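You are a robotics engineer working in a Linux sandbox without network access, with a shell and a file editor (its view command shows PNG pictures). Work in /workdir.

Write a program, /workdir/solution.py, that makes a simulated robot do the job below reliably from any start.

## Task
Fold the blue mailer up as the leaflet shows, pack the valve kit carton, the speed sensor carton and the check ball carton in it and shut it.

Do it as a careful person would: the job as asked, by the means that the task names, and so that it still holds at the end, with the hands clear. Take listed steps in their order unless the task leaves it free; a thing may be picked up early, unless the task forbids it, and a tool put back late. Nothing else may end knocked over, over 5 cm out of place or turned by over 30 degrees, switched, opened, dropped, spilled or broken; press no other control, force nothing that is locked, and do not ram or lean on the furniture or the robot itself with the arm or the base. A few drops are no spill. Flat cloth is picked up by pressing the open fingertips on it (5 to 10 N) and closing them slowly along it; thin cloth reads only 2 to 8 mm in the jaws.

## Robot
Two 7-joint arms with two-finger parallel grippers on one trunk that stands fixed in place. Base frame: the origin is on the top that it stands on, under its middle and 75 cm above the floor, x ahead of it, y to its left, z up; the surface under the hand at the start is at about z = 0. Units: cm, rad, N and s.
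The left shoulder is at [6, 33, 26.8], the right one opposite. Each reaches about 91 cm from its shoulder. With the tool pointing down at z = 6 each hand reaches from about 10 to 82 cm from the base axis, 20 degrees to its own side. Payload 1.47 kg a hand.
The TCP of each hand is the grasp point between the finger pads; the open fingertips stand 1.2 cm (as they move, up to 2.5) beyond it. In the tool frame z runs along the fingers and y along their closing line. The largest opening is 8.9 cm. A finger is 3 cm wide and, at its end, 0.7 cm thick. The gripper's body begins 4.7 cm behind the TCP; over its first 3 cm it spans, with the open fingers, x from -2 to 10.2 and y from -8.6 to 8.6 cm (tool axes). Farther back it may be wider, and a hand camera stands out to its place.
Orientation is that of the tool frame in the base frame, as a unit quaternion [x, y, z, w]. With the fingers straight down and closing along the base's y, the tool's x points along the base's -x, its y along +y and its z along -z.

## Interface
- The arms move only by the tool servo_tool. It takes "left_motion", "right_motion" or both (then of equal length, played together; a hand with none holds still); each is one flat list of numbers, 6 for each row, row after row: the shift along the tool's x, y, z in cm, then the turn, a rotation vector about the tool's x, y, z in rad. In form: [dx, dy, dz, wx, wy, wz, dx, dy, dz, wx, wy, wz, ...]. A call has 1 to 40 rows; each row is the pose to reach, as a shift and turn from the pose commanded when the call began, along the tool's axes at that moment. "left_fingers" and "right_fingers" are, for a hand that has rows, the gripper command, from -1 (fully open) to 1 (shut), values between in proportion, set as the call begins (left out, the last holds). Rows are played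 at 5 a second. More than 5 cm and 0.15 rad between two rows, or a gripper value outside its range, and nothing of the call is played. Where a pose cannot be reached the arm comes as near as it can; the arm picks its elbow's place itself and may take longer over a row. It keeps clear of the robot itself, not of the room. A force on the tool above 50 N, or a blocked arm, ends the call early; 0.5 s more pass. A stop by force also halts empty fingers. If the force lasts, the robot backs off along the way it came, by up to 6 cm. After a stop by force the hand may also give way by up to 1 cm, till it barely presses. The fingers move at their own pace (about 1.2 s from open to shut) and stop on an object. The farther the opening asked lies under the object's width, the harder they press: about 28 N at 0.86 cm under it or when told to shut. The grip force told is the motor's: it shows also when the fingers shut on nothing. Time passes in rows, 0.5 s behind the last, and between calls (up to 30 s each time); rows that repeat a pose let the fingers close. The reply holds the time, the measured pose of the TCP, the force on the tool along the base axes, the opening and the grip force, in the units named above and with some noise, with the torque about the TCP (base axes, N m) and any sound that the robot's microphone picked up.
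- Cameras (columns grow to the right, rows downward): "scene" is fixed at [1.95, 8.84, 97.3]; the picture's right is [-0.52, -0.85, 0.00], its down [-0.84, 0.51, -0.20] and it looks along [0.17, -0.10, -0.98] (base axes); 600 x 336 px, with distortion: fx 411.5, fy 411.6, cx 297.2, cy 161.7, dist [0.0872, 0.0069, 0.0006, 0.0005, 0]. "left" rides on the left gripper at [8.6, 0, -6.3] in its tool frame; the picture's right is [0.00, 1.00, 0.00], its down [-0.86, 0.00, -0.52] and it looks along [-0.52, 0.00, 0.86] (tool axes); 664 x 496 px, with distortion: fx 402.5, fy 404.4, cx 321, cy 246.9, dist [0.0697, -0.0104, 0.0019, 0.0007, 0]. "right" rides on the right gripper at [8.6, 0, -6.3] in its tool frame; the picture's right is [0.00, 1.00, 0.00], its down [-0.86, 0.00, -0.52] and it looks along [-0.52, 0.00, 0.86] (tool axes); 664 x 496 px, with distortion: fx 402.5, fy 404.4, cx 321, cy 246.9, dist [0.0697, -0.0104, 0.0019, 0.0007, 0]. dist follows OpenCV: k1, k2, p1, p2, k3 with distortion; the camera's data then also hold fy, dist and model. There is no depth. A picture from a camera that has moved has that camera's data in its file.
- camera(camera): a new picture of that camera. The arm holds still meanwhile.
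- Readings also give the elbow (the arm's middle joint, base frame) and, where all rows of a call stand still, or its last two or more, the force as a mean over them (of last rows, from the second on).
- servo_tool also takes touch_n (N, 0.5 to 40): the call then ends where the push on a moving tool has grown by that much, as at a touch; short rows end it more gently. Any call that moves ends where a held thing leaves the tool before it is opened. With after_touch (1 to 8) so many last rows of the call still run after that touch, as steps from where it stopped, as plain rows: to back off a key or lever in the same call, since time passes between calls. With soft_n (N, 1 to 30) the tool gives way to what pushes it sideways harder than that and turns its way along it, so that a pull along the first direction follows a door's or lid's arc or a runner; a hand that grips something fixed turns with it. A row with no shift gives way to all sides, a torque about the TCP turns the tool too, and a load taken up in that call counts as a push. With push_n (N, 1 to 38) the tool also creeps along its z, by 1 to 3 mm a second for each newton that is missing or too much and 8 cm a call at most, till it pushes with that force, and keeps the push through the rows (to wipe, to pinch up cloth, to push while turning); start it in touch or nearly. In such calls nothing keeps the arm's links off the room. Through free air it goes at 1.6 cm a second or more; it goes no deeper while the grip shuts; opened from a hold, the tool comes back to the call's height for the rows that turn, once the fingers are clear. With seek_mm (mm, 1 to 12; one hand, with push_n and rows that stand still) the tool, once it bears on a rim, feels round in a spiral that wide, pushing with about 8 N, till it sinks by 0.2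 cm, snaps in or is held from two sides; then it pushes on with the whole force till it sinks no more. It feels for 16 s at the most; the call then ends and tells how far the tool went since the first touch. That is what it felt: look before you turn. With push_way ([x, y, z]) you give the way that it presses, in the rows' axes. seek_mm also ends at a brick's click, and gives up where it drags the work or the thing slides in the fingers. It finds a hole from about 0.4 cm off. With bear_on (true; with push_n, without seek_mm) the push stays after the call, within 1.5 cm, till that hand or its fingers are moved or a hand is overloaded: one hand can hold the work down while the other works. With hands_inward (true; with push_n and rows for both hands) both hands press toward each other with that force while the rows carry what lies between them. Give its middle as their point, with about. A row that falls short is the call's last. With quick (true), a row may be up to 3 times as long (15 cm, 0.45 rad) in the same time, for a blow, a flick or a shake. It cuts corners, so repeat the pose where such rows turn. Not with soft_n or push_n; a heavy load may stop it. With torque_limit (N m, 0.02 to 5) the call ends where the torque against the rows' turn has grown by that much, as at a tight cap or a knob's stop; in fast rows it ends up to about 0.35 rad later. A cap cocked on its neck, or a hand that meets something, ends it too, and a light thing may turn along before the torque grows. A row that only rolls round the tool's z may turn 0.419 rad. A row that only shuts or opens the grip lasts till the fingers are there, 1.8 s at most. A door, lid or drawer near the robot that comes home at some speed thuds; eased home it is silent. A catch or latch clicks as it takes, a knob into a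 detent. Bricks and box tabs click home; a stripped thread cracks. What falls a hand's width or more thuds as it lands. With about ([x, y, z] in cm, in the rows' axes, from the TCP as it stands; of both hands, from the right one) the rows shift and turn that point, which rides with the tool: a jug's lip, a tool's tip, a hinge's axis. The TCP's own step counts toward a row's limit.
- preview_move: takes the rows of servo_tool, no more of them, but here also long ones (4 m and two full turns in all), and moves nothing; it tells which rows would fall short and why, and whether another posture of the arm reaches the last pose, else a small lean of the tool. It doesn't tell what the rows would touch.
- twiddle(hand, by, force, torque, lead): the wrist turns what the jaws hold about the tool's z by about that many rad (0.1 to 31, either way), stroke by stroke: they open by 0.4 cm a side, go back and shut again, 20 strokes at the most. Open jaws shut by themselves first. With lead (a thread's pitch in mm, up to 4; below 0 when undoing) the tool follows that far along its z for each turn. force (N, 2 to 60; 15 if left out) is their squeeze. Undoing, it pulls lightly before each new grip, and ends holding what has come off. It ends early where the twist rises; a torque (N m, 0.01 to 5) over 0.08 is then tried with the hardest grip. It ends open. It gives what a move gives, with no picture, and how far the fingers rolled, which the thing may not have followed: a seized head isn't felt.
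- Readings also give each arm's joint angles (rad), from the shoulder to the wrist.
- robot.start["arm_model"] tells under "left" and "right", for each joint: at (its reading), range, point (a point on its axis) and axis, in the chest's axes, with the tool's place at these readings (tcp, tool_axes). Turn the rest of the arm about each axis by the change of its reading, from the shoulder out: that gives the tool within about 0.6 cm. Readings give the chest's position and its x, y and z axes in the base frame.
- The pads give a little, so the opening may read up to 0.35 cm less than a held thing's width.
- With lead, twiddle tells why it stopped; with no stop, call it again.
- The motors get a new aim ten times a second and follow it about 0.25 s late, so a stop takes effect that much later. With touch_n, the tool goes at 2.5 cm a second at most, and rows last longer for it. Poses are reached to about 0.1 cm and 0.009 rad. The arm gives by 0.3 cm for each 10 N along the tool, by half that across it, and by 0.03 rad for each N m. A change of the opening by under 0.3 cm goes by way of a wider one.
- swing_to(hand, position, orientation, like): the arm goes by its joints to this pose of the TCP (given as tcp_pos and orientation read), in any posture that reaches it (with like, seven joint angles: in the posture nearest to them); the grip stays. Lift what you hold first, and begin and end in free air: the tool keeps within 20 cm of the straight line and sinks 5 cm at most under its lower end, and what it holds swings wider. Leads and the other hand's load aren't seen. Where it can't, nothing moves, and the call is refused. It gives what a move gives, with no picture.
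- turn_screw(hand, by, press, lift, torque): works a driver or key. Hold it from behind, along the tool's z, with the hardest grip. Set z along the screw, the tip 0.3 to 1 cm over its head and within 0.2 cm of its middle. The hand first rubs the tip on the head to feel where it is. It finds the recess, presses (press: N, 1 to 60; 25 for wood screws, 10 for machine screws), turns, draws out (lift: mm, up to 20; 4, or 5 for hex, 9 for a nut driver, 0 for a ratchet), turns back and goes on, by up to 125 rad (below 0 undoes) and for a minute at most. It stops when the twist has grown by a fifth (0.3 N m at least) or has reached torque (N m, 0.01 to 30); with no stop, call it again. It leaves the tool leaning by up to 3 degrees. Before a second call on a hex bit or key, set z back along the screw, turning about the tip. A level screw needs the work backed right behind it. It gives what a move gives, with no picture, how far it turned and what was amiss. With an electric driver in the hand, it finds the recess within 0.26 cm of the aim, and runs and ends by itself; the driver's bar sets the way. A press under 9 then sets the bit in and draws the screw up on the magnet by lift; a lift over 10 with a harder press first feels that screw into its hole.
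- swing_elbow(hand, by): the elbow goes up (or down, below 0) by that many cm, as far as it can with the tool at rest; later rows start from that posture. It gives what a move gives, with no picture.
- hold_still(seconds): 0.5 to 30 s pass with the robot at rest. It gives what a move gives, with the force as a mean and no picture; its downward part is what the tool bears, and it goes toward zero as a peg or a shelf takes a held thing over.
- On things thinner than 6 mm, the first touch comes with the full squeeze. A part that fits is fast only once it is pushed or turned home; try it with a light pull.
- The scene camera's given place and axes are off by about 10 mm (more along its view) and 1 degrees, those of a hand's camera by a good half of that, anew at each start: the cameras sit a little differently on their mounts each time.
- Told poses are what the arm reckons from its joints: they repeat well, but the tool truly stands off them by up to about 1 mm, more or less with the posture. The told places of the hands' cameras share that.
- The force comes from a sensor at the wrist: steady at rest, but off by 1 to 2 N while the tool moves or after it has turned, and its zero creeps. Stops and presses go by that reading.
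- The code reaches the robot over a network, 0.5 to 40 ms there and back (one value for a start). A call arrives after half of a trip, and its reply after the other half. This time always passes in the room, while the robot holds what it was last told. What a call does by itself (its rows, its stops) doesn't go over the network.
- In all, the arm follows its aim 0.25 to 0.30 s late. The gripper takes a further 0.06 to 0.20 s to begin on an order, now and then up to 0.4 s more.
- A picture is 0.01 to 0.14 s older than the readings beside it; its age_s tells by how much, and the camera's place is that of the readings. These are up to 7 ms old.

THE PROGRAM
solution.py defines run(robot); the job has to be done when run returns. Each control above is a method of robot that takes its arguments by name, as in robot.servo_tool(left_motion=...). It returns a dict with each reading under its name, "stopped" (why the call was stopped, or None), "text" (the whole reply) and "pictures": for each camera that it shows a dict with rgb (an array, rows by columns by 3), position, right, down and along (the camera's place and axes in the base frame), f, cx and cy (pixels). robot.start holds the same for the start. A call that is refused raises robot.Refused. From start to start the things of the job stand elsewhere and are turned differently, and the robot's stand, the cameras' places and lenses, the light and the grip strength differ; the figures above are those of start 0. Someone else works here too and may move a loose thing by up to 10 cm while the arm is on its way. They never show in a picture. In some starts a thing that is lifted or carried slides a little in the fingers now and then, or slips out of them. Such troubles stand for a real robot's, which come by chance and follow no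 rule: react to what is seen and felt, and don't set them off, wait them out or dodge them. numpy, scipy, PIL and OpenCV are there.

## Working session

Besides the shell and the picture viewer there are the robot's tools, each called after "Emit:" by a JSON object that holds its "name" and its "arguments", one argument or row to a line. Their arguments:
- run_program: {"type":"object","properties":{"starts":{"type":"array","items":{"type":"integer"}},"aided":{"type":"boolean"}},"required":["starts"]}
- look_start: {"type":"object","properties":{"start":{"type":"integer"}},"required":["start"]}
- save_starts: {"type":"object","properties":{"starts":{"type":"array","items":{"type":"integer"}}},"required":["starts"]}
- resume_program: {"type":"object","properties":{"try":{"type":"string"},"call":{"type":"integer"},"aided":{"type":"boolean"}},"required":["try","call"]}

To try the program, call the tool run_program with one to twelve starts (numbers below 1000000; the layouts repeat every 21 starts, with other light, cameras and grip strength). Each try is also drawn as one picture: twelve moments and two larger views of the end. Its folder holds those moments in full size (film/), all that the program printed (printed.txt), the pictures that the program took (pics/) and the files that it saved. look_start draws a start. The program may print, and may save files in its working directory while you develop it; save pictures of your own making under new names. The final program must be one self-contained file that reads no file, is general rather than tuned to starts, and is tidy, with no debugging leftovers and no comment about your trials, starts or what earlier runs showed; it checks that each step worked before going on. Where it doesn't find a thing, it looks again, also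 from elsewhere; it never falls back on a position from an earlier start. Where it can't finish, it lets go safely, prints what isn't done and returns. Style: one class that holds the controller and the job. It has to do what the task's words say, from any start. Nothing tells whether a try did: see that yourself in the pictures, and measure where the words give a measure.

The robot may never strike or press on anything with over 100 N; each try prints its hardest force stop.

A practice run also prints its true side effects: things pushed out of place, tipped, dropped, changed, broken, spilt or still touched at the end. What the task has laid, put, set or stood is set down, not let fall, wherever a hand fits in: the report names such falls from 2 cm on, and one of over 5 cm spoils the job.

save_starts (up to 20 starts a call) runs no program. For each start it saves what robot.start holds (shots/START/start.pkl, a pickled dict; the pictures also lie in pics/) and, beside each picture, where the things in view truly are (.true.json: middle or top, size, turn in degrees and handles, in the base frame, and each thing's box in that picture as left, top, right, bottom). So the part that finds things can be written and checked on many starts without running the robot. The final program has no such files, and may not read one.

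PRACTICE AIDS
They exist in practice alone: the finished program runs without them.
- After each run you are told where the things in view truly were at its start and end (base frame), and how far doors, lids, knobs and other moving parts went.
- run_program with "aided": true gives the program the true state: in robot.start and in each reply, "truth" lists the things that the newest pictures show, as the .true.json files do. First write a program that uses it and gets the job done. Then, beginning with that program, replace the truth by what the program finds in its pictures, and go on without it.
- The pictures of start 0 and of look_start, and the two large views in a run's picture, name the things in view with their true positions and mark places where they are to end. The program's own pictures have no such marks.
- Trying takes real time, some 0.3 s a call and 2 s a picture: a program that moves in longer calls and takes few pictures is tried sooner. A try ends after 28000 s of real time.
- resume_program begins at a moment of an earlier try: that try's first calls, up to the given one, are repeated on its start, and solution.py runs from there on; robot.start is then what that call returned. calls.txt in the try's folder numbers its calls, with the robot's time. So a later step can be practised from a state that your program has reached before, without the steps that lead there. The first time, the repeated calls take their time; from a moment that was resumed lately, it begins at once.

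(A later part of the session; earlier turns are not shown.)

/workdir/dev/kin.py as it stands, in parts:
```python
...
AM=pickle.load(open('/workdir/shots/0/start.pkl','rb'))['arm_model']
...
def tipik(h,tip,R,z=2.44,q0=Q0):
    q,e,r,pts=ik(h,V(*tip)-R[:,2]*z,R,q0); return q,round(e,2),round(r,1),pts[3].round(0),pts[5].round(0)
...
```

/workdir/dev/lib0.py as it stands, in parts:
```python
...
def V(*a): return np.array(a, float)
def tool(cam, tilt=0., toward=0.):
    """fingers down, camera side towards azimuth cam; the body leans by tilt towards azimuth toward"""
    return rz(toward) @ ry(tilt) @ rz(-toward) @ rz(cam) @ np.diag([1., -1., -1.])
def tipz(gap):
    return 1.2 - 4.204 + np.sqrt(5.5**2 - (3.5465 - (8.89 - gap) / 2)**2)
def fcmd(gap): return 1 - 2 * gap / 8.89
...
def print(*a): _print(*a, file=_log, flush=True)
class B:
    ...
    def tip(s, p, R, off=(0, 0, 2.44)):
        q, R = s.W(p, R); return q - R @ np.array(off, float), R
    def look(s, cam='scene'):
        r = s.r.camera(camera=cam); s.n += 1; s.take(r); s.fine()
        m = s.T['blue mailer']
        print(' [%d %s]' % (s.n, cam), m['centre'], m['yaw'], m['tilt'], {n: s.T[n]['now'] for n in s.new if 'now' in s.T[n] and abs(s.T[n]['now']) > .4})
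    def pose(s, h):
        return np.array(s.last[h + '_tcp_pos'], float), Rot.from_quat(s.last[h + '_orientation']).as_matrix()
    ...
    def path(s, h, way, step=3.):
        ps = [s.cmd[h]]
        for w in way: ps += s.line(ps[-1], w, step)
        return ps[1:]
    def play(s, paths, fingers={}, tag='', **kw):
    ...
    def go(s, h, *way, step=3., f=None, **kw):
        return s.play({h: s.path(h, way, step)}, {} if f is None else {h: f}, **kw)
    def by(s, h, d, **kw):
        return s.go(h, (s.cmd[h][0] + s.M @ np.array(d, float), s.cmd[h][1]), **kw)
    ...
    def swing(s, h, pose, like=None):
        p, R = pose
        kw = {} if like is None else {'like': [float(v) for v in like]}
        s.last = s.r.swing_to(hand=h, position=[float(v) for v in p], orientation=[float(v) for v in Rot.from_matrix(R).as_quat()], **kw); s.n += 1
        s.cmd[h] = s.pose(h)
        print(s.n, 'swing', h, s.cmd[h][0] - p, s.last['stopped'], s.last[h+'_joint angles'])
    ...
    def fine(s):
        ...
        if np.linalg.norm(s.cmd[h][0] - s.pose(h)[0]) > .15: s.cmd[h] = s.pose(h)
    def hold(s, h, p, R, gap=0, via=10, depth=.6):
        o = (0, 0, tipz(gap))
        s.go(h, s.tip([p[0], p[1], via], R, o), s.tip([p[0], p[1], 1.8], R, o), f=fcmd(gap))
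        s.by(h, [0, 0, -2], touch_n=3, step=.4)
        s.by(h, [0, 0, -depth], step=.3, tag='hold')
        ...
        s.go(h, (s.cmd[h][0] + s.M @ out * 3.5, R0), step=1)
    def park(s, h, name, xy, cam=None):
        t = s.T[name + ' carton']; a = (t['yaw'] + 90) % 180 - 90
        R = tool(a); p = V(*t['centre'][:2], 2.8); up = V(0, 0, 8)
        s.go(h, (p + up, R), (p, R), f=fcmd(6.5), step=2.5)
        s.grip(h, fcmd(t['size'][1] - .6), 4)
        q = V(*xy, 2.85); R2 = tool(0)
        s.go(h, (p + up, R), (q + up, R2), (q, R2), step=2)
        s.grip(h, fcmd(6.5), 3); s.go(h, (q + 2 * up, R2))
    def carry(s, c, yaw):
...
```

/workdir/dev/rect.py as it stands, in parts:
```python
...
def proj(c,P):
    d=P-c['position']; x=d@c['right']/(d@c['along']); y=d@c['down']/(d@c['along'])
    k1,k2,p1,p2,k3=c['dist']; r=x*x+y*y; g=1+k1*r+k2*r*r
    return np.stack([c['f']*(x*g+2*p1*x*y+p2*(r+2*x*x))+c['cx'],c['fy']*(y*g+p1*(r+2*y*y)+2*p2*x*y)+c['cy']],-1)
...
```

```bash
cd /workdir && sed -n '/^def run/,$p' solution.py; ls start0/pics; cat dev/m.py; cat dev/kin.py
```

```text
def run(robot):
    b = B(robot); b.fine(); b.home()
    b.park('left', 'valve kit', (33, 33))
    b.park('right', 'speed sensor', (38, -30))
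    b.park('right', 'check ball', (30, -35))
    b.look()
    b.carry((9, 5), 0); b.look()
    Rl = tool(90)
    b.hold('right', [16.5, -5], tool(-90), 8.89)
    b.bite('left', [27.8, 4], (1, 0), 5.6, Rl); b.look()
    b.by('right', [0, 0, 5]); b.look()
    b.hold('right', [3, -18], tool(-90, 20, 0), via=5)
    print(b.last['right_joint angles'])
    b.look()
000_left.json
000_left.png
000_right.json
000_right.png
000_scene.json
000_scene.png
import sys,glob,os,numpy as np
from PIL import Image, ImageDraw
# usage: m.py run cols scale idx...   (idx into the pictures the program took, sorted; negative from end; 'all')
run=sorted(glob.glob('runs/%s*'%sys.argv[1]))[-1] if sys.argv[1]!='-' else sorted(glob.glob('runs/*'))[-1]
cols=int(sys.argv[2]); sc=float(sys.argv[3])
fs=sorted(f for f in glob.glob(run+'/pics/*.png') if not os.path.basename(f).startswith('000'))
sel=[]
for a in sys.argv[4:]:
    if a=='all': sel+=fs
    elif a in('left','right','scene'): sel+=[f for f in fs if a in f]
    elif a=='hand': sel+=[f for f in fs if 'scene' not in f]
    elif ':' in a:
        i,j=a.split(':'); sel+=fs[int(i) if i else None:int(j) if j else None]
    else: sel.append(fs[int(a)])
ims=[Image.open(f).convert('RGB') for f in sel]
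W=int(max(i.width for i in ims)*sc);H=int(max(i.height for i in ims)*sc)
out=Image.new('RGB',(W*cols,H*((len(ims)+cols-1)//cols)))
for k,(f,i) in enumerate(zip(sel,ims)):
    i=i.resize((int(i.width*sc),int(i.height*sc)),Image.LANCZOS)
    ImageDraw.Draw(i).text((3,3),'%d %s'%(fs.index(f),os.path.basename(f)[:-4]),fill=(255,255,0))
    out.paste(i,(W*(k%cols),H*(k//cols)))
out.save('tmp/m.png'); print(run,len(fs),out.size)
import pickle,numpy as np
from scipy.spatial.transform import Rotation as Rot
from scipy.optimize import least_squares
np.set_printoptions(precision=2, suppress=True, linewidth=200)
AM=pickle.load(open('/workdir/shots/0/start.pkl','rb'))['arm_model']
def rz(a): return Rot.from_euler('z', a, degrees=True).as_matrix()
def ry(a): return Rot.from_euler('y', a, degrees=True).as_matrix()
def V(*a): return np.array(a,float)
def tool(cam, tilt=0., toward=0.): return rz(toward) @ ry(tilt) @ rz(-toward) @ rz(cam) @ np.diag([1., -1., -1.])
def fk(h,q):
    m=AM[h]; R=np.eye(3); t=np.zeros(3); pts=[]
    for i in range(7):
        a=V(*m['axis'][i]); a/=np.linalg.norm(a); p=V(*m['point'][i]); pts.append(R@p+t+[0,0,26.8])
        r=Rot.from_rotvec(a*(q[i]-m['at'][i])).as_matrix(); t=t+R@(p-r@p); R=R@r
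    return R@m['tcp']+t+[0,0,26.8], R@np.array(m['tool_axes']).T, np.array(pts)
Q0=V(.3,-.76,.08,2.5,.06,1.38,.36)
def ik(h,p,R,q0=Q0,w=.3):
    lim=np.array(AM[h]['range']); lo,hi=lim[:,0]+.03,lim[:,1]-.03
    def f(q):
        a,B,_=fk(h,q); return np.r_[(a-p)*3,Rot.from_matrix(B@R.T).as_rotvec()*100,(q-q0)*w*V(.3,.3,1,.3,.5,.2,.1)]
    s=least_squares(f,np.clip(q0,lo+1e-3,hi-1e-3),bounds=(lo,hi),max_nfev=80)
    a,B,pts=fk(h,s.x); return s.x,np.linalg.norm(a-p),np.degrees(np.linalg.norm(Rot.from_matrix(B@R.T).as_rotvec())),pts
def tipik(h,tip,R,z=2.44,q0=Q0):
    q,e,r,pts=ik(h,V(*tip)-R[:,2]*z,R,q0); return q,round(e,2),round(r,1),pts[3].round(0),pts[5].round(0)
if __name__=='__main__':
    print(fk('left',Q0)[:2],fk('right',Q0)[:2])
    for d in (14,16,18,20,22,25):
        print(d,[tipik('right',(6+d*.7,-33+d*.7,0),tool(c))[:3] for c in (45,135,-45)])
    for t in (30,45,60): print(t,tipik('right',(22,-8.5,0),tool(0,t,-90)))
```

View /workdir/start0/pics/000_scene.png

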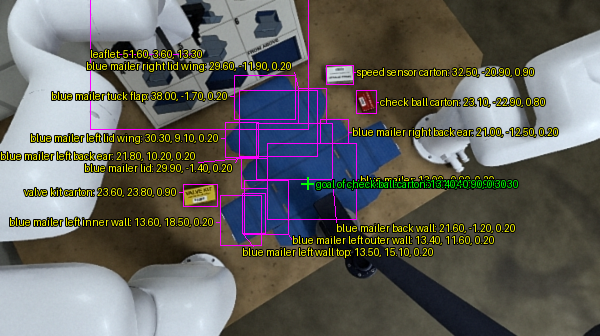

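View /workdir/start0/pics/000_left.png

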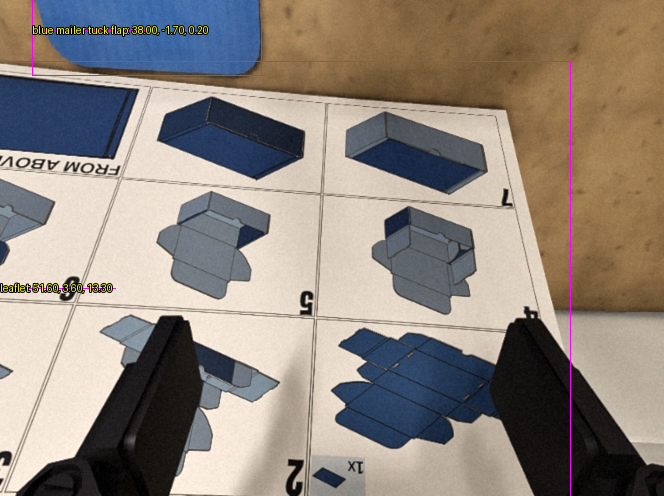

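```bash
cd /workdir && ls runs/013_start0 runs/013_start0/pics; cat runs/013_start0/calls.txt | cut -c1-150 | tail -30; dev/l | tail -40; ls tmp; cat shots/0/pics/000_scene.true.json | head -c 3000
```

```text
runs/013_start0:
calls.txt
film
film.png
log.txt
pics
printed.txt
solution.py

runs/013_start0/pics:
000_left.json
000_left.png
000_right.json
000_right.png
000_scene.json
000_scene.png
027_scene.json
027_scene.png
035_scene.json
035_scene.png
046_scene.json
046_scene.png
048_scene.json
048_scene.png
053_scene.json
053_scene.png
12 35.1 s servo_tool
13 36.9 s servo_tool
14 38.6 s servo_tool
15 42.0 s servo_tool
16 44.2 s servo_tool
17 47.8 s servo_tool
18 49.5 s servo_tool
19 51.3 s servo_tool
20 51.3 s camera
21 55.5 s servo_tool
22 56.7 s servo_tool
23 58.3 s servo_tool
24 60.9 s servo_tool
25 62.4 s servo_tool
26 62.5 s camera
27 64.5 s servo_tool
28 66.2 s servo_tool
29 67.2 s servo_tool
30 68.9 s servo_tool
31 70.5 s servo_tool
32 72.2 s servo_tool
33 77.0 s servo_tool
34 78.3 s servo_tool
35 78.4 s camera
36 79.4 s servo_tool
37 79.4 s camera
38 81.8 s servo_tool
39 83.3 s servo_tool
40 84.5 s servo_tool
41 84.5 s camera
8  l tip [19.06 34.51  0.94] err [ 0.12 -0.02  0.05] F [ 0.42 -0.59  1.4 ] gap 6.53 
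9  l tip [18.99 34.48 16.94] err [ 0.05 -0.04  0.05] F [ 0.42 -0.59  1.  ] gap 6.53 
10  r tip [ 20.14 -19.31   0.83] err [ 0.02  0.04 -0.  ] F [ 0.01 -0.2  -0.2 ] gap 6.47 
11  r tip [ 20.12 -19.33   0.39] err [-0.    0.02 -0.01] F [ 0.01 -0.4  -0.3 ] gap 3.8 
12  r tip [ 25.9  -28.19   0.39] err [-0.02  0.09 -0.06] F [-0.1 -0.1 -0.2] gap 3.8 
13  r tip [ 25.89 -28.2    0.91] err [-0.03  0.08  0.02] F [ 0.2  -0.09 -0.4 ] gap 6.53 
14  r tip [ 25.91 -28.2   16.96] err [-0.01  0.08  0.07] F [-0.1 -0.1 -0.4] gap 6.53 
15  r tip [ 10.69 -21.6    0.86] err [-0.1   0.06  0.02] F [-0.3  -0.11 -0.3 ] gap 6.53 
16  r tip [ 10.76 -21.59   0.39] err [-0.04  0.06  0.03] F [-0.   0.1 -0.3] gap 3.4 
17  r tip [ 18.1  -33.45   0.41] err [0.03 0.08 0.  ] F [ 0.02 -0.6   0.7 ] gap 3.4 
18  r tip [ 18.1  -33.45   0.88] err [ 0.03  0.08 -0.01] F [ 0.  -0.1 -0.4] gap 6.53 
19  r tip [ 18.09 -33.48  16.85] err [ 0.01  0.05 -0.04] F [ 0.2  -0.09 -0.5 ] gap 6.53 
 [20 scene] [13.0, -0.9, 0.2] -92.0 0 {}
21  l tip [24.19 10.26  1.03] err [-0.02 -0.05  0.01] F [ 0.11 -0.2   1.1 ] gap 0.0 
21  r tip [ 24.17 -10.19   1.08] err [-0.03  0.1   0.06] F [-0.19 -0.21 -0.1 ] gap 0.0 
22  l tip [24.2  10.28  0.1 ] err [-0.01 -0.03 -0.04] F [ 0.21 -0.29  1.  ] gap 0.0 
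22  r tip [ 24.14 -10.2    0.24] err [-0.06  0.1   0.1 ] F [-0.1 -0.1 -0.4] gap 0.0 
23 squeeze l tip [24.17  9.3   0.11] err [-0.04  0.23 -0.03] F [0.06 4.5  2.9 ] gap 0.0 
23 squeeze r tip [24.1  -9.15  0.23] err [-0.1  -0.09  0.09] F [-0.34 -5.21  1.9 ] gap 0.0 
24 carry l tip [24.14  9.21  0.05] err [-0.06  0.14 -0.09] F [0.3 4.1 0.6] gap 0.0 
24 carry r tip [24.07 -9.24  0.09] err [-0.13 -0.18 -0.05] F [-0.1 -4.8 -0.3] gap 0.0 
25  l tip [24.2  10.29 10.06] err [-0.01 -0.01  0.04] F [ 0.1 -0.2  0.8] gap 0.0 
25  r tip [ 24.14 -10.27  10.18] err [-0.07  0.01  0.16] F [ 0.2 -0.2 -0.2] gap 0.0 
 [26 scene] [9.0, 4.9, 0.2] -90.0 0 {}
27  r tip [16.43 -4.94  1.93] err [-0.07  0.06  0.13] F [-0.1 -0.1 -0.1] gap 8.88 
28  r tip [16.42 -4.92  0.32] err [-0.08  0.07  0.52] F [0.  0.3 1. ] gap 8.88 stopped in row 5 (right hand): the force on the tool changed by as muc
29 hold r tip [16.43 -4.92  0.29] err [ 0.01 -0.    0.55] F [-2.64 -5.38 15.8 ] gap 8.93 
30  l tip [29.22  3.97  1.  ] err [ 0.02 -0.05  0.08] F [ 0.2 -0.5  0.8] gap 0.0 
31  l tip [29.16  4.    0.03] err [-0.04 -0.02  1.11] F [ 0.1 -0.2  0.7] gap 0.0 stopped in row 5 (left hand): the force on the tool changed by as much
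32  l tip [28.47  4.03  0.05] err [1.31 0.04 0.02] F [ 0.   0.  -0.2] gap 0.0 stopped in row 6 (left hand): the force on the tool changed by as much
33 bite l tip [25.87  3.97  4.13] err [ 0.   -0.06 -0.05] F [ 0.   0.1 -0.5] gap 0.0 
34  l tip [29.35  4.05  4.17] err [-0.02  0.01 -0.01] F [-0.2 -0.4 -0.3] gap 0.0 
 [35 scene] [8.5, 4.7, 0.2] -89.0 0 {}
36  r tip [16.88 -4.89  5.39] err [-0.02  0.01  0.67] F [ 0.1  0.2 -0.1] gap 8.88 
 [37 scene] [8.5, 4.7, 0.2] -89.0 0 {}
38  r tip [  2.99 -18.03   2.41] err [-0.01 -0.03  0.61] F [ 0.21  0.4  -0.1 ] gap 0.0 
39  r tip [  3.02 -18.03   0.43] err [ 0.02 -0.03  0.63] F [-0.32 -1.09  2.1 ] gap 0.0 
40 hold r tip [  3.01 -18.02   0.32] err [ 0.02 -0.02  1.11] F [-3.39 -5.25 18.3 ] gap 0.0 
[1.288, -0.267, -0.284, 3.004, 0.382, 0.623, 2.239]
 [41 scene] [8.5, 4.8, 0.2] -89.0 0 {}
a.png
b.png
m.png
sc0.png
sc12.png
sc18.png
sc6.png
{"time_s": 0.0, "things": [{"name": "blue mailer", "centre": [13.0, -0.9, 0.2], "size": [18.6, 10.8, 0.3], "yaw": -92.0, "tilt": 0, "foot_top_z": [0.0, 0.3], "box": [267, 143, 356, 219]}, {"name": "valve kit carton", "centre": [23.6, 23.8, 0.9], "size": [7.2, 3.6, 1.7], "yaw": -110.0, "tilt": 0, "foot_top_z": [0.0, 1.7], "box": [183, 184, 217, 206]}, {"name": "blue mailer inside", "top": [13.4, -0.9, 0.3], "size": [14.2, 8.1], "yaw": -92.0}, {"name": "speed sensor carton", "centre": [32.5, -20.9, 0.9], "size": [6.6, 3.8, 1.8], "yaw": 63.0, "tilt": 0, "foot_top_z": [0.0, 1.8], "box": [326, 65, 353, 84]}, {"name": "check ball carton", "centre": [23.1, -22.9, 0.8], "size": [4.8, 3.4, 1.6], "yaw": 168.0, "tilt": 0, "foot_top_z": [0.0, 1.6], "box": [356, 90, 376, 113]}, {"name": "leaflet", "centre": [51.6, 3.6, 13.3], "size": [42.0, 19.3, 26.5], "yaw": -95.0, "tilt": 0, "foot_top_z": [0.0, 26.5], "box":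 [90, -17, 308, 129]}, {"name": "blue mailer left lid wing", "centre": [30.3, 9.1, 0.2], "handles": [[31.4, 11.3, 0.2]], "moves": "turns", "axis": [1.0, -0.03, 0.0], "pivot": [30.0, 6.8, 0.2], "now": 0.0, "shut_open": [90.0, 0.0], "box": [225, 122, 258, 157]}, {"name": "blue mailer tuck flap", "centre": [38.0, -1.7, 0.2], "handles": [[40.0, -1.8, 0.2]], "moves": "turns", "axis": [-0.03, -1.0, 0.0], "pivot": [35.1, -1.6, 0.2], "now": 0.0, "shut_open": [90.0, 0.0], "box": [234, 75, 295, 119]}, {"name": "blue mailer lid", "centre": [29.9, -1.4, 0.2], "moves": "turns", "axis": [-0.03, -1.0, 0.0], "pivot": [24.7, -1.3, 0.2], "now": 0.0, "shut_open": [90.0, 0.0], "box": [239, 90, 317, 156]}, {"name": "blue mailer left back ear", "centre": [21.8, 10.2, 0.2], "handles": [[21.4, 12.0, 0.2]], "moves": "turns", "axis": [1.0, -0.03, 0.0], "pivot": [21.9, 7.8, 0.2], "now": -0.0, "shut_open": [90.0, 0.0], "box": [241, 158, 267, 188]}, {"name": "blue mailer back wall", "centre": [21.6, -1.2, 0.2], "moves": "turns", "axis": [-0.03, -1.0, 0.0], "pivot": [18.4, -1.1, 0.2], "now": -0.0, "shut_open": [90.0, 0.0], "box": [256, 123, 332, 179]}, {"name": "blue mailer right lid wing", "centre": [29.6, -11.9, 0.2], "handles": [[30.6, -14.3, 0.2]], "moves": "turns", "axis": [-1.0, 0.03, 0.0], "pivot": [29.5, -9.6, 0.2], "now": 0.0, "shut_open": [90.0, 0.0], "box": [298, 88, 326, 123]}, {"name": "blue mailer right back ear", "centre": [21.0, -12.5, 0.2], "handles": [[20.6, -14.3, 0.2]], "moves": "turns", "axis": [-1.0, 0.03, 0.0], "pivot": [21.3, -10.2, 0.2], "now": -0.0, "shut_open": [90.0, 0.0], "box": [320, 119, 348, 143]}, {"name": "blue mailer left outer wall", "centre": [13.4, 11.6, 0.2], "moves": "turns", "axis": [1.0, -0.03, 0.0], "pivot": [13.3, 8.4, 0.2], "now": 0.0, "shut_open": [90.0,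 0.0], "box": [244, 180, 288, 234]}, {"name": "blue mailer left wall top", "centre": [13.5, 15.1, 0.2], "moves": "turns", "axis": [1.0, -0.03, 0.0], "pivot": [13.5, 14.7, 0.2], "now": -0.0, "shut_open": [90.0, 0.0], "box": [242, 193, 265, 233]}, {"name": "blue mailer left inner wall", "ce
```

```bash
cd /workdir && python3 -c "
from PIL import Image
import glob
for f in glob.glob('tmp/*.png')+glob.glob('runs/002*/pics/*.png'): print(f, Image.open(f).size)
"; cat dev/rect.py; cat dev/top.py; cat dev/l
```

```text
tmp/sc0.png (1200, 1008)
tmp/a.png (1992, 992)
tmp/sc6.png (1200, 1008)
tmp/sc12.png (1200, 1008)
tmp/sc18.png (1200, 1008)
tmp/m.png (1290, 1560)
tmp/b.png (1328, 496)
runs/002_start1/pics/000_scene.png (600, 336)
runs/002_start1/pics/000_left.png (664, 496)
runs/002_start1/pics/000_right.png (664, 496)
import json,numpy as np,cv2,sys
from PIL import Image
def cam(f):
    c=json.load(open(f[:-4]+'.json')); c={k:(np.array(v) if isinstance(v,list) else v) for k,v in c.items()}; c['rgb']=np.array(Image.open(f).convert('RGB')); return c
def proj(c,P):
    d=P-c['position']; x=d@c['right']/(d@c['along']); y=d@c['down']/(d@c['along'])
    k1,k2,p1,p2,k3=c['dist']; r=x*x+y*y; g=1+k1*r+k2*r*r
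    return np.stack([c['f']*(x*g+2*p1*x*y+p2*(r+2*x*x))+c['cx'],c['fy']*(y*g+p1*(r+2*y*y)+2*p2*x*y)+c['cy']],-1)
if __name__=='__main__':
    S=30; out=[]
    U,Vv=np.meshgrid(np.arange(-13,30,1/S),np.arange(24,-2,-1/S))
    a=np.radians(-1.9)
    X=13+U*np.cos(a)-Vv*np.sin(a); Y=-.9+U*np.sin(a)+Vv*np.cos(a)
    for n in ('021','023'):
        c=cam(f'runs/004_start0/pics/{n}_left.png')
        uv=proj(c,np.stack([X,Y,0*X+.3],-1)).astype(np.float32)
        im=cv2.remap(c['rgb'],uv[...,0],uv[...,1],cv2.INTER_CUBIC)
        for u in range(-12,30,2):
            for v in range(0,24,2): cv2.circle(im,(int((u+13)*S),int((24-v)*S)),1,(255,255,0),-1)
            cv2.putText(im,str(u),(int((u+13)*S)-6,12),0,.4,(255,255,255),1)
        for v in range(0,24,2): cv2.putText(im,str(v),(0,int((24-v)*S)+4),0,.4,(255,255,255),1)
        out.append(im)
    Image.fromarray(np.vstack(out)).save('tmp/m.png')
import json,pickle,numpy as np,cv2
from PIL import Image
def proj(c,P):
    d=P-c['position']; x=d@c['right']/(d@c['along']); y=d@c['down']/(d@c['along'])
    k1,k2,p1,p2,k3=c['dist']; r=x*x+y*y; g=1+k1*r+k2*r*r
    return np.stack([c['f']*(x*g+2*p1*x*y+p2*(r+2*x*x))+c['cx'],c['fy']*(y*g+p1*(r+2*y*y)+2*p2*x*y)+c['cy']],-1)
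ims=[]
S=2.6
X,Y=np.meshgrid(np.arange(68,-14,-1/S),np.arange(76,-76,-1/S),indexing='ij')
for i in range(21):
    s=pickle.load(open(f'shots/{i}/start.pkl','rb')); c=s['pictures']['scene']
    uv=proj(c,np.stack([X,Y,0*X],-1)).astype(np.float32)
    im=cv2.remap(c['rgb'],uv[...,0],uv[...,1],cv2.INTER_LINEAR)
    px=lambda x,y:(int((76-y)*S),int((68-x)*S))
    cv2.rectangle(im,px(10,26),px(38,-26),(0,255,0),1)
    cv2.putText(im,str(i),(3,14),0,.5,(255,255,0),1)
    ims.append(im)
    for t in json.load(open(f'shots/{i}/pics/000_scene.true.json'))['things']:
        if t['name']=='leaflet':
            a=np.radians(t['yaw']+90); n=np.array([np.cos(a),np.sin(a)]); d=n@t['centre'][:2]-9.65
            print(i,'front x at y=-10,0,10',[round((d-n[1]*y)/n[0],1) for y in(-10,0,10)],'yspan',round(t['centre'][1]-21-9.65*n[1]),round(t['centre'][1]+21-9.65*n[1]))
ims+= [0*ims[0]]*3
Image.fromarray(np.vstack([np.hstack(ims[j:j+4]) for j in range(0,24,4)])).save('tmp/m.png')
#!/bin/bash
d=$(ls -d /workdir/runs/* | tail -1); echo $d; date +%T; cat $d/log.txt | ${1:-cat}
```

```bash
cd /workdir && cat > tmp/leaf.py <<'EOF'
import sys; sys.path.insert(0,'dev')
from rect import *
import pickle,glob
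best=[]
for i in range(21):
    s=pickle.load(open(f'shots/{i}/start.pkl','rb'))
    for t in json.load(open(f'shots/{i}/pics/000_scene.true.json'))['things']:
        if t['name']=='leaflet': L=t
    a=np.radians(L['yaw']+90); n=np.array([np.cos(a),np.sin(a),0]); l=np.array([-n[1],n[0],0])
    o=np.array([*L['centre'][:2],0])-9.65*n
    up=n*np.sin(np.radians(27))+np.array([0,0,np.cos(np.radians(27))])
    S=22
    A,Bv=np.meshgrid(np.arange(21,-21,-1/S),np.arange(30,0,-1/S))
    P=o+A[...,None]*l+Bv[...,None]*up
    for k in ('left','right'):
        c=s['pictures'][k]
        uv=proj(c,P).astype(np.float32)
        ok=((uv[...,0]>0)&(uv[...,0]<664)&(uv[...,1]>0)&(uv[...,1]<496)&((P-c['position'])@c['along']>0)).mean()
        best.append((ok,i,k,cv2.remap(c['rgb'],uv[...,0],uv[...,1],cv2.INTER_CUBIC)))
best.sort(key=lambda x:-x[0]); print([b[:3] for b in best[:4]])
Image.fromarray(np.hstack([b[3] for b in best[:2]])).save('tmp/m.png')
EOF
python3 tmp/leaf.py
```

```text
[(np.float64(0.8366260002623639), 3, 'left'), (np.float64(0.8364767807949626), 5, 'right'), (np.float64(0.8345008526826708), 16, 'left'), (np.float64(0.8142283221828677), 14, 'right')]
```

View /workdir/tmp/m.png

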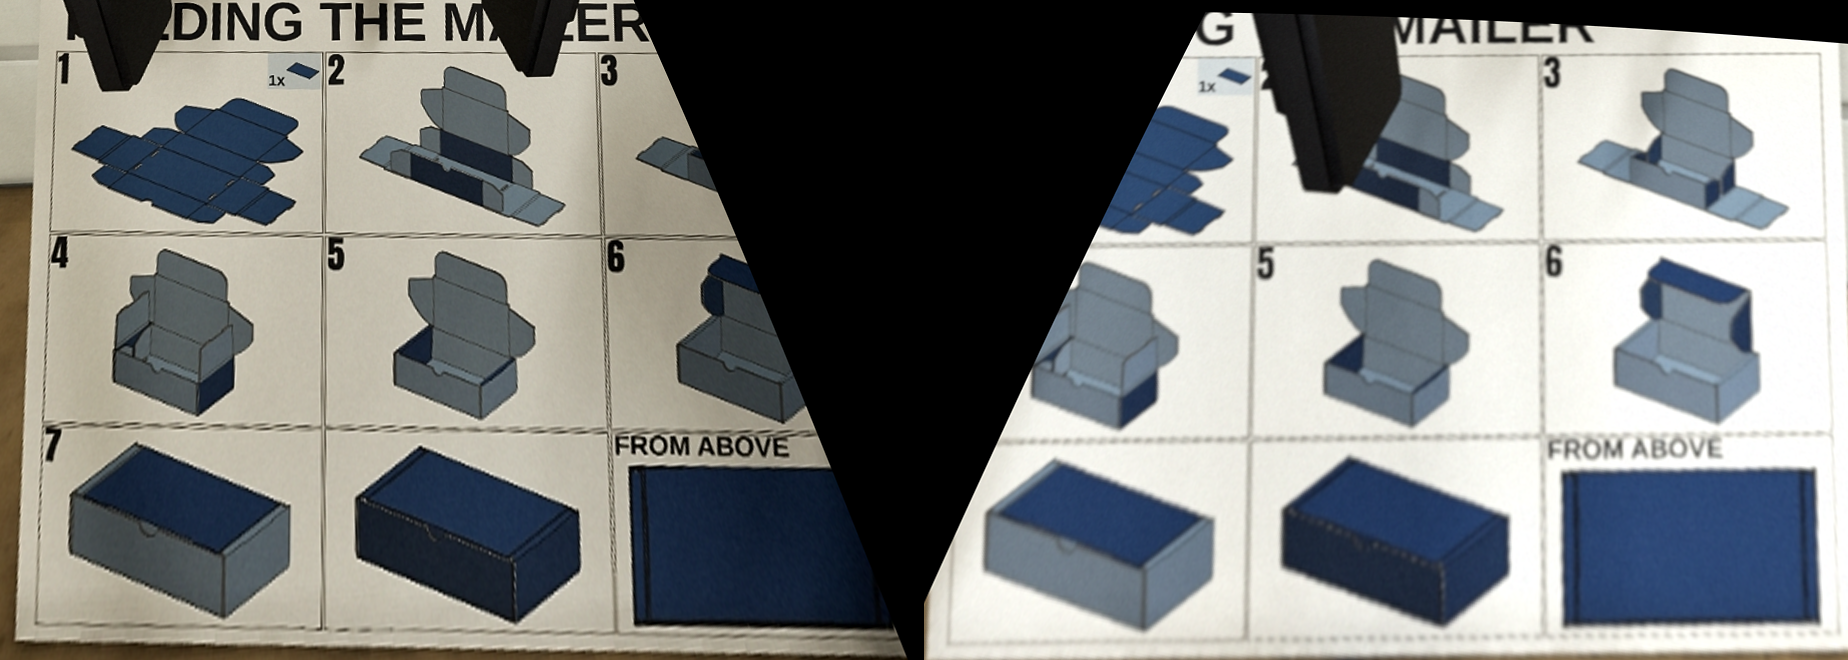

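```bash
cd /workdir && cat runs/013_start0/printed.txt | head -20; python3 - <<'EOF'
import re
s=open('dev/lib0.py').read()
i=s.index("    def hold(s"); j=s.index("    def park(s")
new='''    def F(s, h): return s.M.T @ V(*s.last[h + '_ft_force'])
    def T_(s, h, *way, step=2., off=(0, 0, 2.44), **kw):
        return s.go(h, *[s.tip(p, R, off) for p, R in way], step=step, **kw)
    def hold(s, h, p, R, gap=0, via=10, N=16):
        o = (0, 0, tipz(gap))
        s.go(h, s.tip([p[0], p[1], via], R, o), s.tip([p[0], p[1], 1.6], R, o), f=fcmd(gap))
        s.by(h, [0, 0, -2], touch_n=3, step=.4)
        d = V(6, 33 if h == 'left' else -33, 0) - s.cmd[h][0] * V(1, 1, 0); d = s.M.T @ d / np.linalg.norm(d)
        s.by(h, N / 24 * (V(0, 0, -1) + .55 * d), step=.3, tag='hold')
        f = s.F(h)
        if np.hypot(*f[:2]) > 3 or abs(f[2] - N) > 4: s.by(h, [f[0] / 18, f[1] / 18, (f[2] - N) / 26], tag='hold2')
    def up(s, h, z=6):
        s.cmd[h] = s.pose(h); s.by(h, [0, 0, z])
    def bite(s, h, edge, out, L, R, half=.7, top=54, pre=.45, via=8, back=True):
        out = V(*out, 0); e = V(*edge, 0) + out * (half + .7)
        s.go(h, s.tip(e + V(0, 0, via), R), s.tip(e + V(0, 0, .9), R), f=1)
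        s.by(h, [0, 0, -2], touch_n=2, step=.3)
        s.by(h, -2 * out, touch_n=2.5, step=.2)
        p0, R0 = s.cmd[h]
        def arc(a):
            a = np.radians(a); r = L - pre
            return (p0 + s.M @ (out * (r * np.cos(a) - L) + V(0, 0, .85 * r * np.sin(a))), R0)
        s.play({h: [arc(0)] * 3}, tag='preload')
        s.play({h: [arc(a) for a in np.arange(2, 11, 2)]}, tag='bite'); s.look()
        s.play({h: [arc(a) for a in np.arange(14, top + 1, 4)]}, tag='bite'); s.look()
        if back: s.go(h, (s.cmd[h][0] + s.M @ out * 4.5, R0), step=1)
'''
open('dev/lib0.py','w').write(s[:i]+new+s[j:])
EOF
cat > dev/x <<'EOF'
#!/bin/bash
cd /workdir; cat dev/lib0.py > solution.py; cat >> solution.py; python3 -m py_compile solution.py
EOF
chmod +x dev/x
dev/x <<'EOF'
def run(robot):
    b = B(robot); b.fine()
    b.carry((9, -4), 0); b.look()
    b.swing('right', b.tip([15, 0, 12], tool(180, 20, 180)), like=[1.0, -0.5, 0, 2.3, 0, 1.3, -2])
    b.hold('right', [15, 0], tool(180, 20, 180), N=28)
    b.bite('left', [27.8, 0], (1, 0), 5.6, tool(90), top=62); b.look()
EOF
python3 - <<'EOF'
import sys; sys.path.insert(0,'dev')
from kin import *
print(AM['left']['range'])
print(tipik('right',(24,-4,0),tool(180,20,180),q0=V(1,-.5,0,2.3,0,1.3,-2)), tipik('right',(24,-4,0),tool(180,20,180),q0=V(1,-.5,0,2.3,0,1.3,2)))
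print(tipik('right',(24,-4,0),tool(0)),tipik('right',(24,-4,0),tool(90)))
EOF
```

```text
[[-3.05433, 3.05433], [-2.02458, 2.05949], [-3.05433, 3.05433], [-0.05236, 3.15905], [-3.05433, 3.05433], [-1.65806, 3.10669], [-3.05433, 3.05433]]
(array([ 1.08,  0.02, -0.  ,  2.76, -1.03,  0.36, -1.09]), np.float64(0.0), np.float64(0.0), array([  9., -28.,  56.]), array([ 18., -11.,  27.])) (array([-1.15, -0.45,  2.42,  2.31,  3.02, -0.4 ,  1.44]), np.float64(0.0), np.float64(0.0), array([  3., -17.,  51.]), array([16.,  4., 26.]))
(array([ 0.88,  0.04,  0.13,  2.71, -0.01,  0.39,  1.02]), np.float64(0.0), np.float64(0.0), array([ 10., -28.,  56.]), array([ 20., -11.,  27.])) (array([ 0.88,  0.04,  0.13,  2.71, -0.01,  0.39, -0.55]), np.float64(0.0), np.float64(0.0), array([ 10., -28.,  56.]), array([ 20., -10.,  27.]))
```

Emit:
{"name": "resume_program", "arguments": {
  "try": "runs/013_start0",
  "call": 26,
  "aided": true
}}

```text
start 0: the program ran to its end; ended at 95 s after 21 calls; force stops 0; side effects: parts mailer lid is still touched; picture: runs/014_start0/film.png
truly, at the start (base frame, cm): blue mailer middle [13.0, -0.9, 0.2], turned -92.0 degrees; valve kit carton middle [23.6, 23.8, 0.9], turned -110.0 degrees; blue mailer inside top [13.4, -0.9, 0.3], turned -92.0 degrees; speed sensor carton middle [32.5, -20.9, 0.9], turned 63.0 degrees; check ball carton middle [23.1, -22.9, 0.8], turned 168.0 degrees; leaflet middle [51.6, 3.6, 13.3], turned -95.0 degrees; blue mailer left lid wing middle [30.3, 9.1, 0.2], turned to 0.0 degrees (shut 90.0, open 0.0); blue mailer tuck flap middle [38.0, -1.7, 0.2], turned to 0.0 degrees (shut 90.0, open 0.0); blue mailer lid middle [29.9, -1.4, 0.2], turned to 0.0 degrees (shut 90.0, open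 0.0); blue mailer left back ear middle [21.8, 10.2, 0.2], turned to -0.0 degrees (shut 90.0, open 0.0); blue mailer back wall middle [21.6, -1.2, 0.2], turned to -0.0 degrees (shut 90.0, open 0.0); blue mailer right lid wing middle [29.6, -11.9, 0.2], turned to 0.0 degrees (shut 90.0, open 0.0); blue mailer right back ear middle [21.0, -12.5, 0.2], turned to -0.0 degrees (shut 90.0, open 0.0); blue mailer left outer wall middle [13.4, 11.6, 0.2], turned to 0.0 degrees (shut 90.0, open 0.0); blue mailer left wall top middle [13.5, 15.1, 0.2], turned to -0.0 degrees (shut 90.0, open 0.0); blue mailer left inner wall middle [13.6, 18.5, 0.2], turned to -0.0 degrees (shut 90.0, open 0.0)
truly, at the end (base frame, cm): blue mailer middle [8.5, -3.8, 0.2], turned -90.0 degrees; blue mailer inside top [8.9, -3.8, 0.3], turned -90.0 degrees; speed sensor carton middle [37.9, -29.9, 0.9], turned 0.0 degrees; blue mailer lid middle [25.5, -4.0, 0.2], turned to 0.0 degrees (shut 90.0, open 0.0); blue mailer back wall middle [17.1, -3.9, 0.2], turned to -0.0 degrees (shut 90.0, open 0.0); blue mailer tuck flap middle [33.5, -4.0, 0.2], turned to 0.5 degrees (shut 90.0, open 0.0); blue mailer right lid wing middle [25.4, -14.5, 0.2], turned to 0.2 degrees (shut 90.0, open 0.0); blue mailer left lid wing middle [25.6, 6.6, 0.2], turned to 0.2 degrees (shut 90.0, open 0.0); blue mailer right back ear middle [16.9, -15.3, 0.2], turned to 0.1 degrees (shut 90.0, open 0.0); blue mailer left back ear middle [17.1, 7.5, 0.2], turned to 0.2 degrees (shut 90.0, open 0.0); leaflet middle [51.6, 3.6, 13.3], turned -95.0 degrees; blue mailer right outer wall middle [8.4, -16.3, 0.2], turned to -0.0 degrees (shut 90.0, open 0.0); blue mailer left outer wall middle [8.7, 8.7, 0.2], turned to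 0.0 degrees (shut 90.0, open 0.0); blue mailer right wall top middle [8.4, -19.8, 0.2], turned to 0.0 degrees (shut 90.0, open 0.0); blue mailer left wall top middle [8.7, 12.2, 0.2], turned to 0.0 degrees (shut 90.0, open 0.0); blue mailer front wall middle [0.0, -3.7, 0.2], turned to 0.0 degrees (shut 90.0, open 0.0)
truly, parts that move: blue mailer left lid wing turns from 90 (shut) to 0 (open) degrees: 0 at the start, 0 to 0.2 on the way, 0.2 at the end; blue mailer tuck flap turns from 90 (shut) to 0 (open) degrees: 0 at the start, -0.1 to 0.5 on the way, 0.5 at the end; blue mailer lid turns from 90 (shut) to 0 (open) degrees: 0 at the start, 0 to 0.1 on the way, 0 at the end; blue mailer left back ear turns from 90 (shut) to 0 (open) degrees: -0 at the start, -0 to 0.2 on the way, 0.2 at the end; blue mailer back wall turns from 90 (shut) to 0 (open) degrees: -0 at the start, -0 to -0 on the way, -0 at the end; blue mailer right lid wing turns from 90 (shut) to 0 (open) degrees: 0 at the start, 0 to 0.2 on the way, 0.2 at the end; blue mailer right back ear turns from 90 (shut) to 0 (open) degrees: -0 at the start, -0 to 0.1 on the way, 0.1 at the end; blue mailer left outer wall turns from 90 (shut) to 0 (open) degrees: 0 at the start, 0 to 0.1 on the way, 0 at the end
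```

```bash
cd /workdir && dev/l "cut -c1-130"; cat runs/014*/printed.txt | head
```

```text
/workdir/runs/014_start0
06:56:38
1  l tip [24.17 10.27  1.05] err [-0.01 -0.03  0.03] F [-0.  -0.4  0.7] gap 0.0 
1  r tip [ 24.18 -10.33   0.92] err [-0.01 -0.03 -0.1 ] F [-0.1 -0.2 -0.2] gap 0.0 
2  l tip [24.23 10.24  0.15] err [ 0.04 -0.06  0.01] F [ 0.2 -0.3  0.8] gap 0.0 
2  r tip [ 24.11 -10.29   0.08] err [-0.08  0.01 -0.06] F [0. 0. 0.] gap 0.0 
3 squeeze l tip [24.16  9.19  0.04] err [-0.02  0.13 -0.1 ] F [0.34 4.8  0.9 ] gap 0.0 
3 squeeze r tip [24.12 -9.25  0.01] err [-0.06 -0.18 -0.13] F [ 0.06 -4.6   0.6 ] gap 0.0 
4 carry l tip [24.15  9.25  0.04] err [-0.05  0.18 -0.1 ] F [-0.3  4.1  1.5] gap 0.0 
4 carry r tip [24.07 -9.18  0.01] err [-0.12 -0.12 -0.13] F [ 0.2 -4.3 -0.4] gap 0.0 
5  l tip [24.21 10.29 10.03] err [ 0.02 -0.01  0.01] F [-0.1 -0.7  1. ] gap 0.0 
5  r tip [ 24.2  -10.21  10.04] err [0.   0.08 0.02] F [-0.2 -0.1 -0.8] gap 0.0 
 [6 scene] [9.0, -3.8, 0.2] -90.0 0 {}
7 swing right [-0.01 -0.02  0.02] None [0.918, -0.428, 0.281, 2.763, -0.33, 0.684, -1.707]
8  r tip [14.98 -0.01  1.57] err [-0.03 -0.02 -0.03] F [-0.1  0.1  0. ] gap 0.0 
9  r tip [14.99  0.02  0.81] err [-0.02  0.01  1.21] F [0.3 0.  0.8] gap 0.0 stopped in row 4 (right hand): the force on the tool 
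10 hold r tip [14.98  0.    0.75] err [0.31 0.52 1.1 ] F [ 0.13 -3.9  32.  ] gap 0.0 
11 hold2 r tip [14.99 -0.    0.76] err [0.31 0.72 0.95] F [ 0.68  2.4  24.9 ] gap 0.0 
12  l tip [29.24  0.03  0.84] err [ 0.06  0.01 -0.08] F [-0.2 -0.   0.6] gap 0.0 
13  l tip [29.24 -0.02  0.03] err [ 0.06 -0.04  1.11] F [0.1 0.2 0.6] gap 0.0 stopped in row 5 (left hand): the force on the tool 
14  l tip [28.42  0.03  0.03] err [1.18 0.05 0.  ] F [-0.   0.2  0.4] gap 0.0 stopped in row 6 (left hand): the force on the tool 
15 preload l tip [28.04 -0.01  0.04] err [ 0.06 -0.04  0.01] F [1.1  0.11 0.1 ] gap 0.0 
16 bite l tip [27.92 -0.01  0.73] err [ 0.03 -0.04 -0.06] F [-0.2 -0.3  0. ] gap 0.0 
 [17 scene] [8.5, -3.8, 0.2] -90.0 0 {'tuck flap': 0.5}
18 bite l tip [25.77 -0.04  3.88] err [ 0.05 -0.06 -0.02] F [-0.2  0.1 -0.2] gap 0.0 
 [19 scene] [8.5, -3.8, 0.2] -90.0 0 {'tuck flap': 0.5}
20  l tip [30.25 -0.05  3.9 ] err [ 0.04 -0.07  0.  ] F [-0.2  0.1 -0.2] gap 0.0 
 [21 scene] [8.5, -3.8, 0.2] -90.0 0 {'tuck flap': 0.5}
```

```bash
cd /workdir && for r in 007 012; do echo == $r; sed -n '/^def run/,$p' runs/${r}_start0/solution.py | cut -c1-170 | head -40; done; for r in 012; do cat runs/${r}_start0/log.txt | cut -c1-110 | tail -32; done; python3 dev/m.py - 1 1.5 -1
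```

```text
== 007
def run(robot):
    b = B(robot); b.look()
    p0 = b.cmd['left'][0].copy(); R0 = b.cmd['left'][1]
    L = 5.4
    for pre in (.2,):
        arc = lambda a: (p0 + b.M @ V(0, L * (np.cos(np.radians(a)) - 1) - pre - .3 * np.sin(np.radians(a)), L * np.sin(np.radians(a)) * .9), R0)
        b.play({'left': [arc(0)] * 3}, tag='pre')
    for a0 in (0, 15, 30, 45):
        b.play({'left': [arc(a) for a in np.arange(a0 + 3, a0 + 16, 3)]})
        b.look()
    b.look('left')
    b.by('left', [0, 3, -2]); b.look()
    for v in (11, 10, 9, 8, 7, 6, 5):
        b.go('left', b.tip([18, 15, 2.2], tool(90)), b.tip([18, v + 1.5, 2.2], tool(90)), step=1); b.look()
        b.go('left', b.tip([18, 15, 2.2], tool(90)), step=1); b.look()
    b.look('right')
    robot.hold_still(seconds=20); b.look()
== 012
def run(robot):
    b = B(robot); b.look()
    b.by('right', [0, 0, 3]); b.cmd['right'] = b.pose('right')
    for k, (n, step, gap, push) in enumerate([(8, 2.5, 8.89, 1), (8, .5, 8.89, 1), (25, 1.5, 8.89, 1), (3, 1.5, 8.89, 1), (15, 1.5, 0, 1), (15, 1.5, 4, 0)]):
        print('===', n, step, gap, push)
        b.hold('right', [15, -2], tool(0), gap, n, via=3)
        c = b.c.copy(); d = V(0, 8 if k % 2 else -8, 0)
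        kw = dict(push_n=n) if push else {}
        b.go('right', (b.cmd['right'][0] + d, b.cmd['right'][1]), step=step, **kw)
        b.by('right', [0, 0, 3]); b.cmd['right'] = b.pose('right')
        b.look(); print('   moved', b.c - c)
=== 25 1.5 8.89 1
15  r tip [15.07 -2.06  1.16] err [ 0.07 -0.05 -0.04] F [ 0.2   0.11 -0.1 ] gap 8.88 
16  r tip [15.06 -2.01  0.32] err [ 0.06 -0.01  1.12] F [ 0.  -0.1  1. ] gap 8.88 stopped in row 5 (right hand
17 press r tip [15.06 -1.86  0.25] err [ 0.    0.16 -0.1 ] F [-4.06 -4.34 23.6 ] gap 8.95 
18  r tip [15.58 -5.53  0.3 ] err [0.26 4.28 0.03] F [-0.27 -1.01  4.3 ] gap 9.0 stopped in row 6 (right hand)
19  r tip [15.61 -5.51  3.12] err [ 0.02  0.01 -0.13] F [-0.1  0.1 -0.2] gap 8.88 
 [20 scene] [10.9, 1.4, 0.2] -92.0 0 {'right lid wing': 0.6, 'right back ear': 0.6}
   moved [ 0.38 -2.28  0.  ]
=== 3 1.5 8.89 1
21  r tip [14.98 -2.03  1.23] err [-0.02 -0.03  0.03] F [0.39 0.22 0.2 ] gap 8.88 
22  r tip [14.94 -1.97  0.3 ] err [-0.06  0.03  1.1 ] F [ 0.2  -0.09  1.  ] gap 8.88 stopped in row 5 (right h
23 press r tip [14.94 -1.96  0.29] err [-0.    0.01 -0.01] F [-0.45 -1.12  3.8 ] gap 8.88 
24  r tip [14.58  5.99  0.31] err [-0.03 -0.03  0.  ] F [-0.07 -0.8   2.1 ] gap 8.93 
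25  r tip [14.64  5.95  3.23] err [ 0.06 -0.05 -0.06] F [ 0.09  0.2  -0.1 ] gap 8.88 
 [26 scene] [11.1, 3.3, 0.2] -89.0 0 {'right lid wing': 0.6, 'right back ear': 0.6}
   moved [0.17 1.86 0.  ]
=== 15 1.5 0 1
27  r tip [14.98 -1.95  1.1 ] err [-0.01  0.06 -0.02] F [-0.1  0.1  0. ] gap 1.85 
28  r tip [15.   -1.99  0.32] err [0.01 0.02 1.12] F [0.2 0.3 0.4] gap 0.0 stopped in row 5 (right hand): the 
29 press r tip [15.   -1.99  0.28] err [-0.01  0.01 -0.04] F [-3.05 -5.77 16.6 ] gap 0.0 
30  r tip [15.35 -8.95  0.27] err [ 0.41  0.99 -0.01] F [-1.02  8.71 20.5 ] gap 0.0 
31  r tip [14.94 -9.9   2.63] err [-0.39 -0.91 -0.64] F [-0.1  0.  -0.3] gap 0.0 
 [32 scene] [11.7, -1.8, 0.2] -94.0 0 {'right lid wing': 0.6, 'right back ear': 0.6, 'tuck flap': 0.8, 'left l
   moved [ 0.62 -5.02  0.  ]
=== 15 1.5 4 0
33  r tip [15.02 -1.98  1.17] err [ 0.02  0.02 -0.03] F [ 0.09  0.11 -0.1 ] gap 4.0 
34  r tip [14.99 -2.01  0.36] err [-0.02 -0.01  1.16] F [0.19 0.11 0.6 ] gap 4.0 stopped in row 5 (right hand)
35 press r tip [15.01 -1.91  0.29] err [ 0.02  0.11 -0.08] F [-2.13 -4.34 15.  ] gap 4.15 
36  r tip [14.91  0.86  0.32] err [ 0.4  -5.22  0.04] F [-0.02  0.3   2.1 ] gap 4.0 stopped in row 4 (right ha
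37  r tip [14.91  0.75  3.3 ] err [ 0.01 -0.1  -0.02] F [ 0.09  0.11 -0.4 ] gap 4.0 
 [38 scene] [11.7, 0.0, 0.2] -93.0 0 {'right lid wing': 0.6, 'tuck flap': 0.8, 'left lid wing': 0.5, 'right ba
   moved [0.04 1.79 0.  ]
runs/014_start0 5 (900, 504)
```

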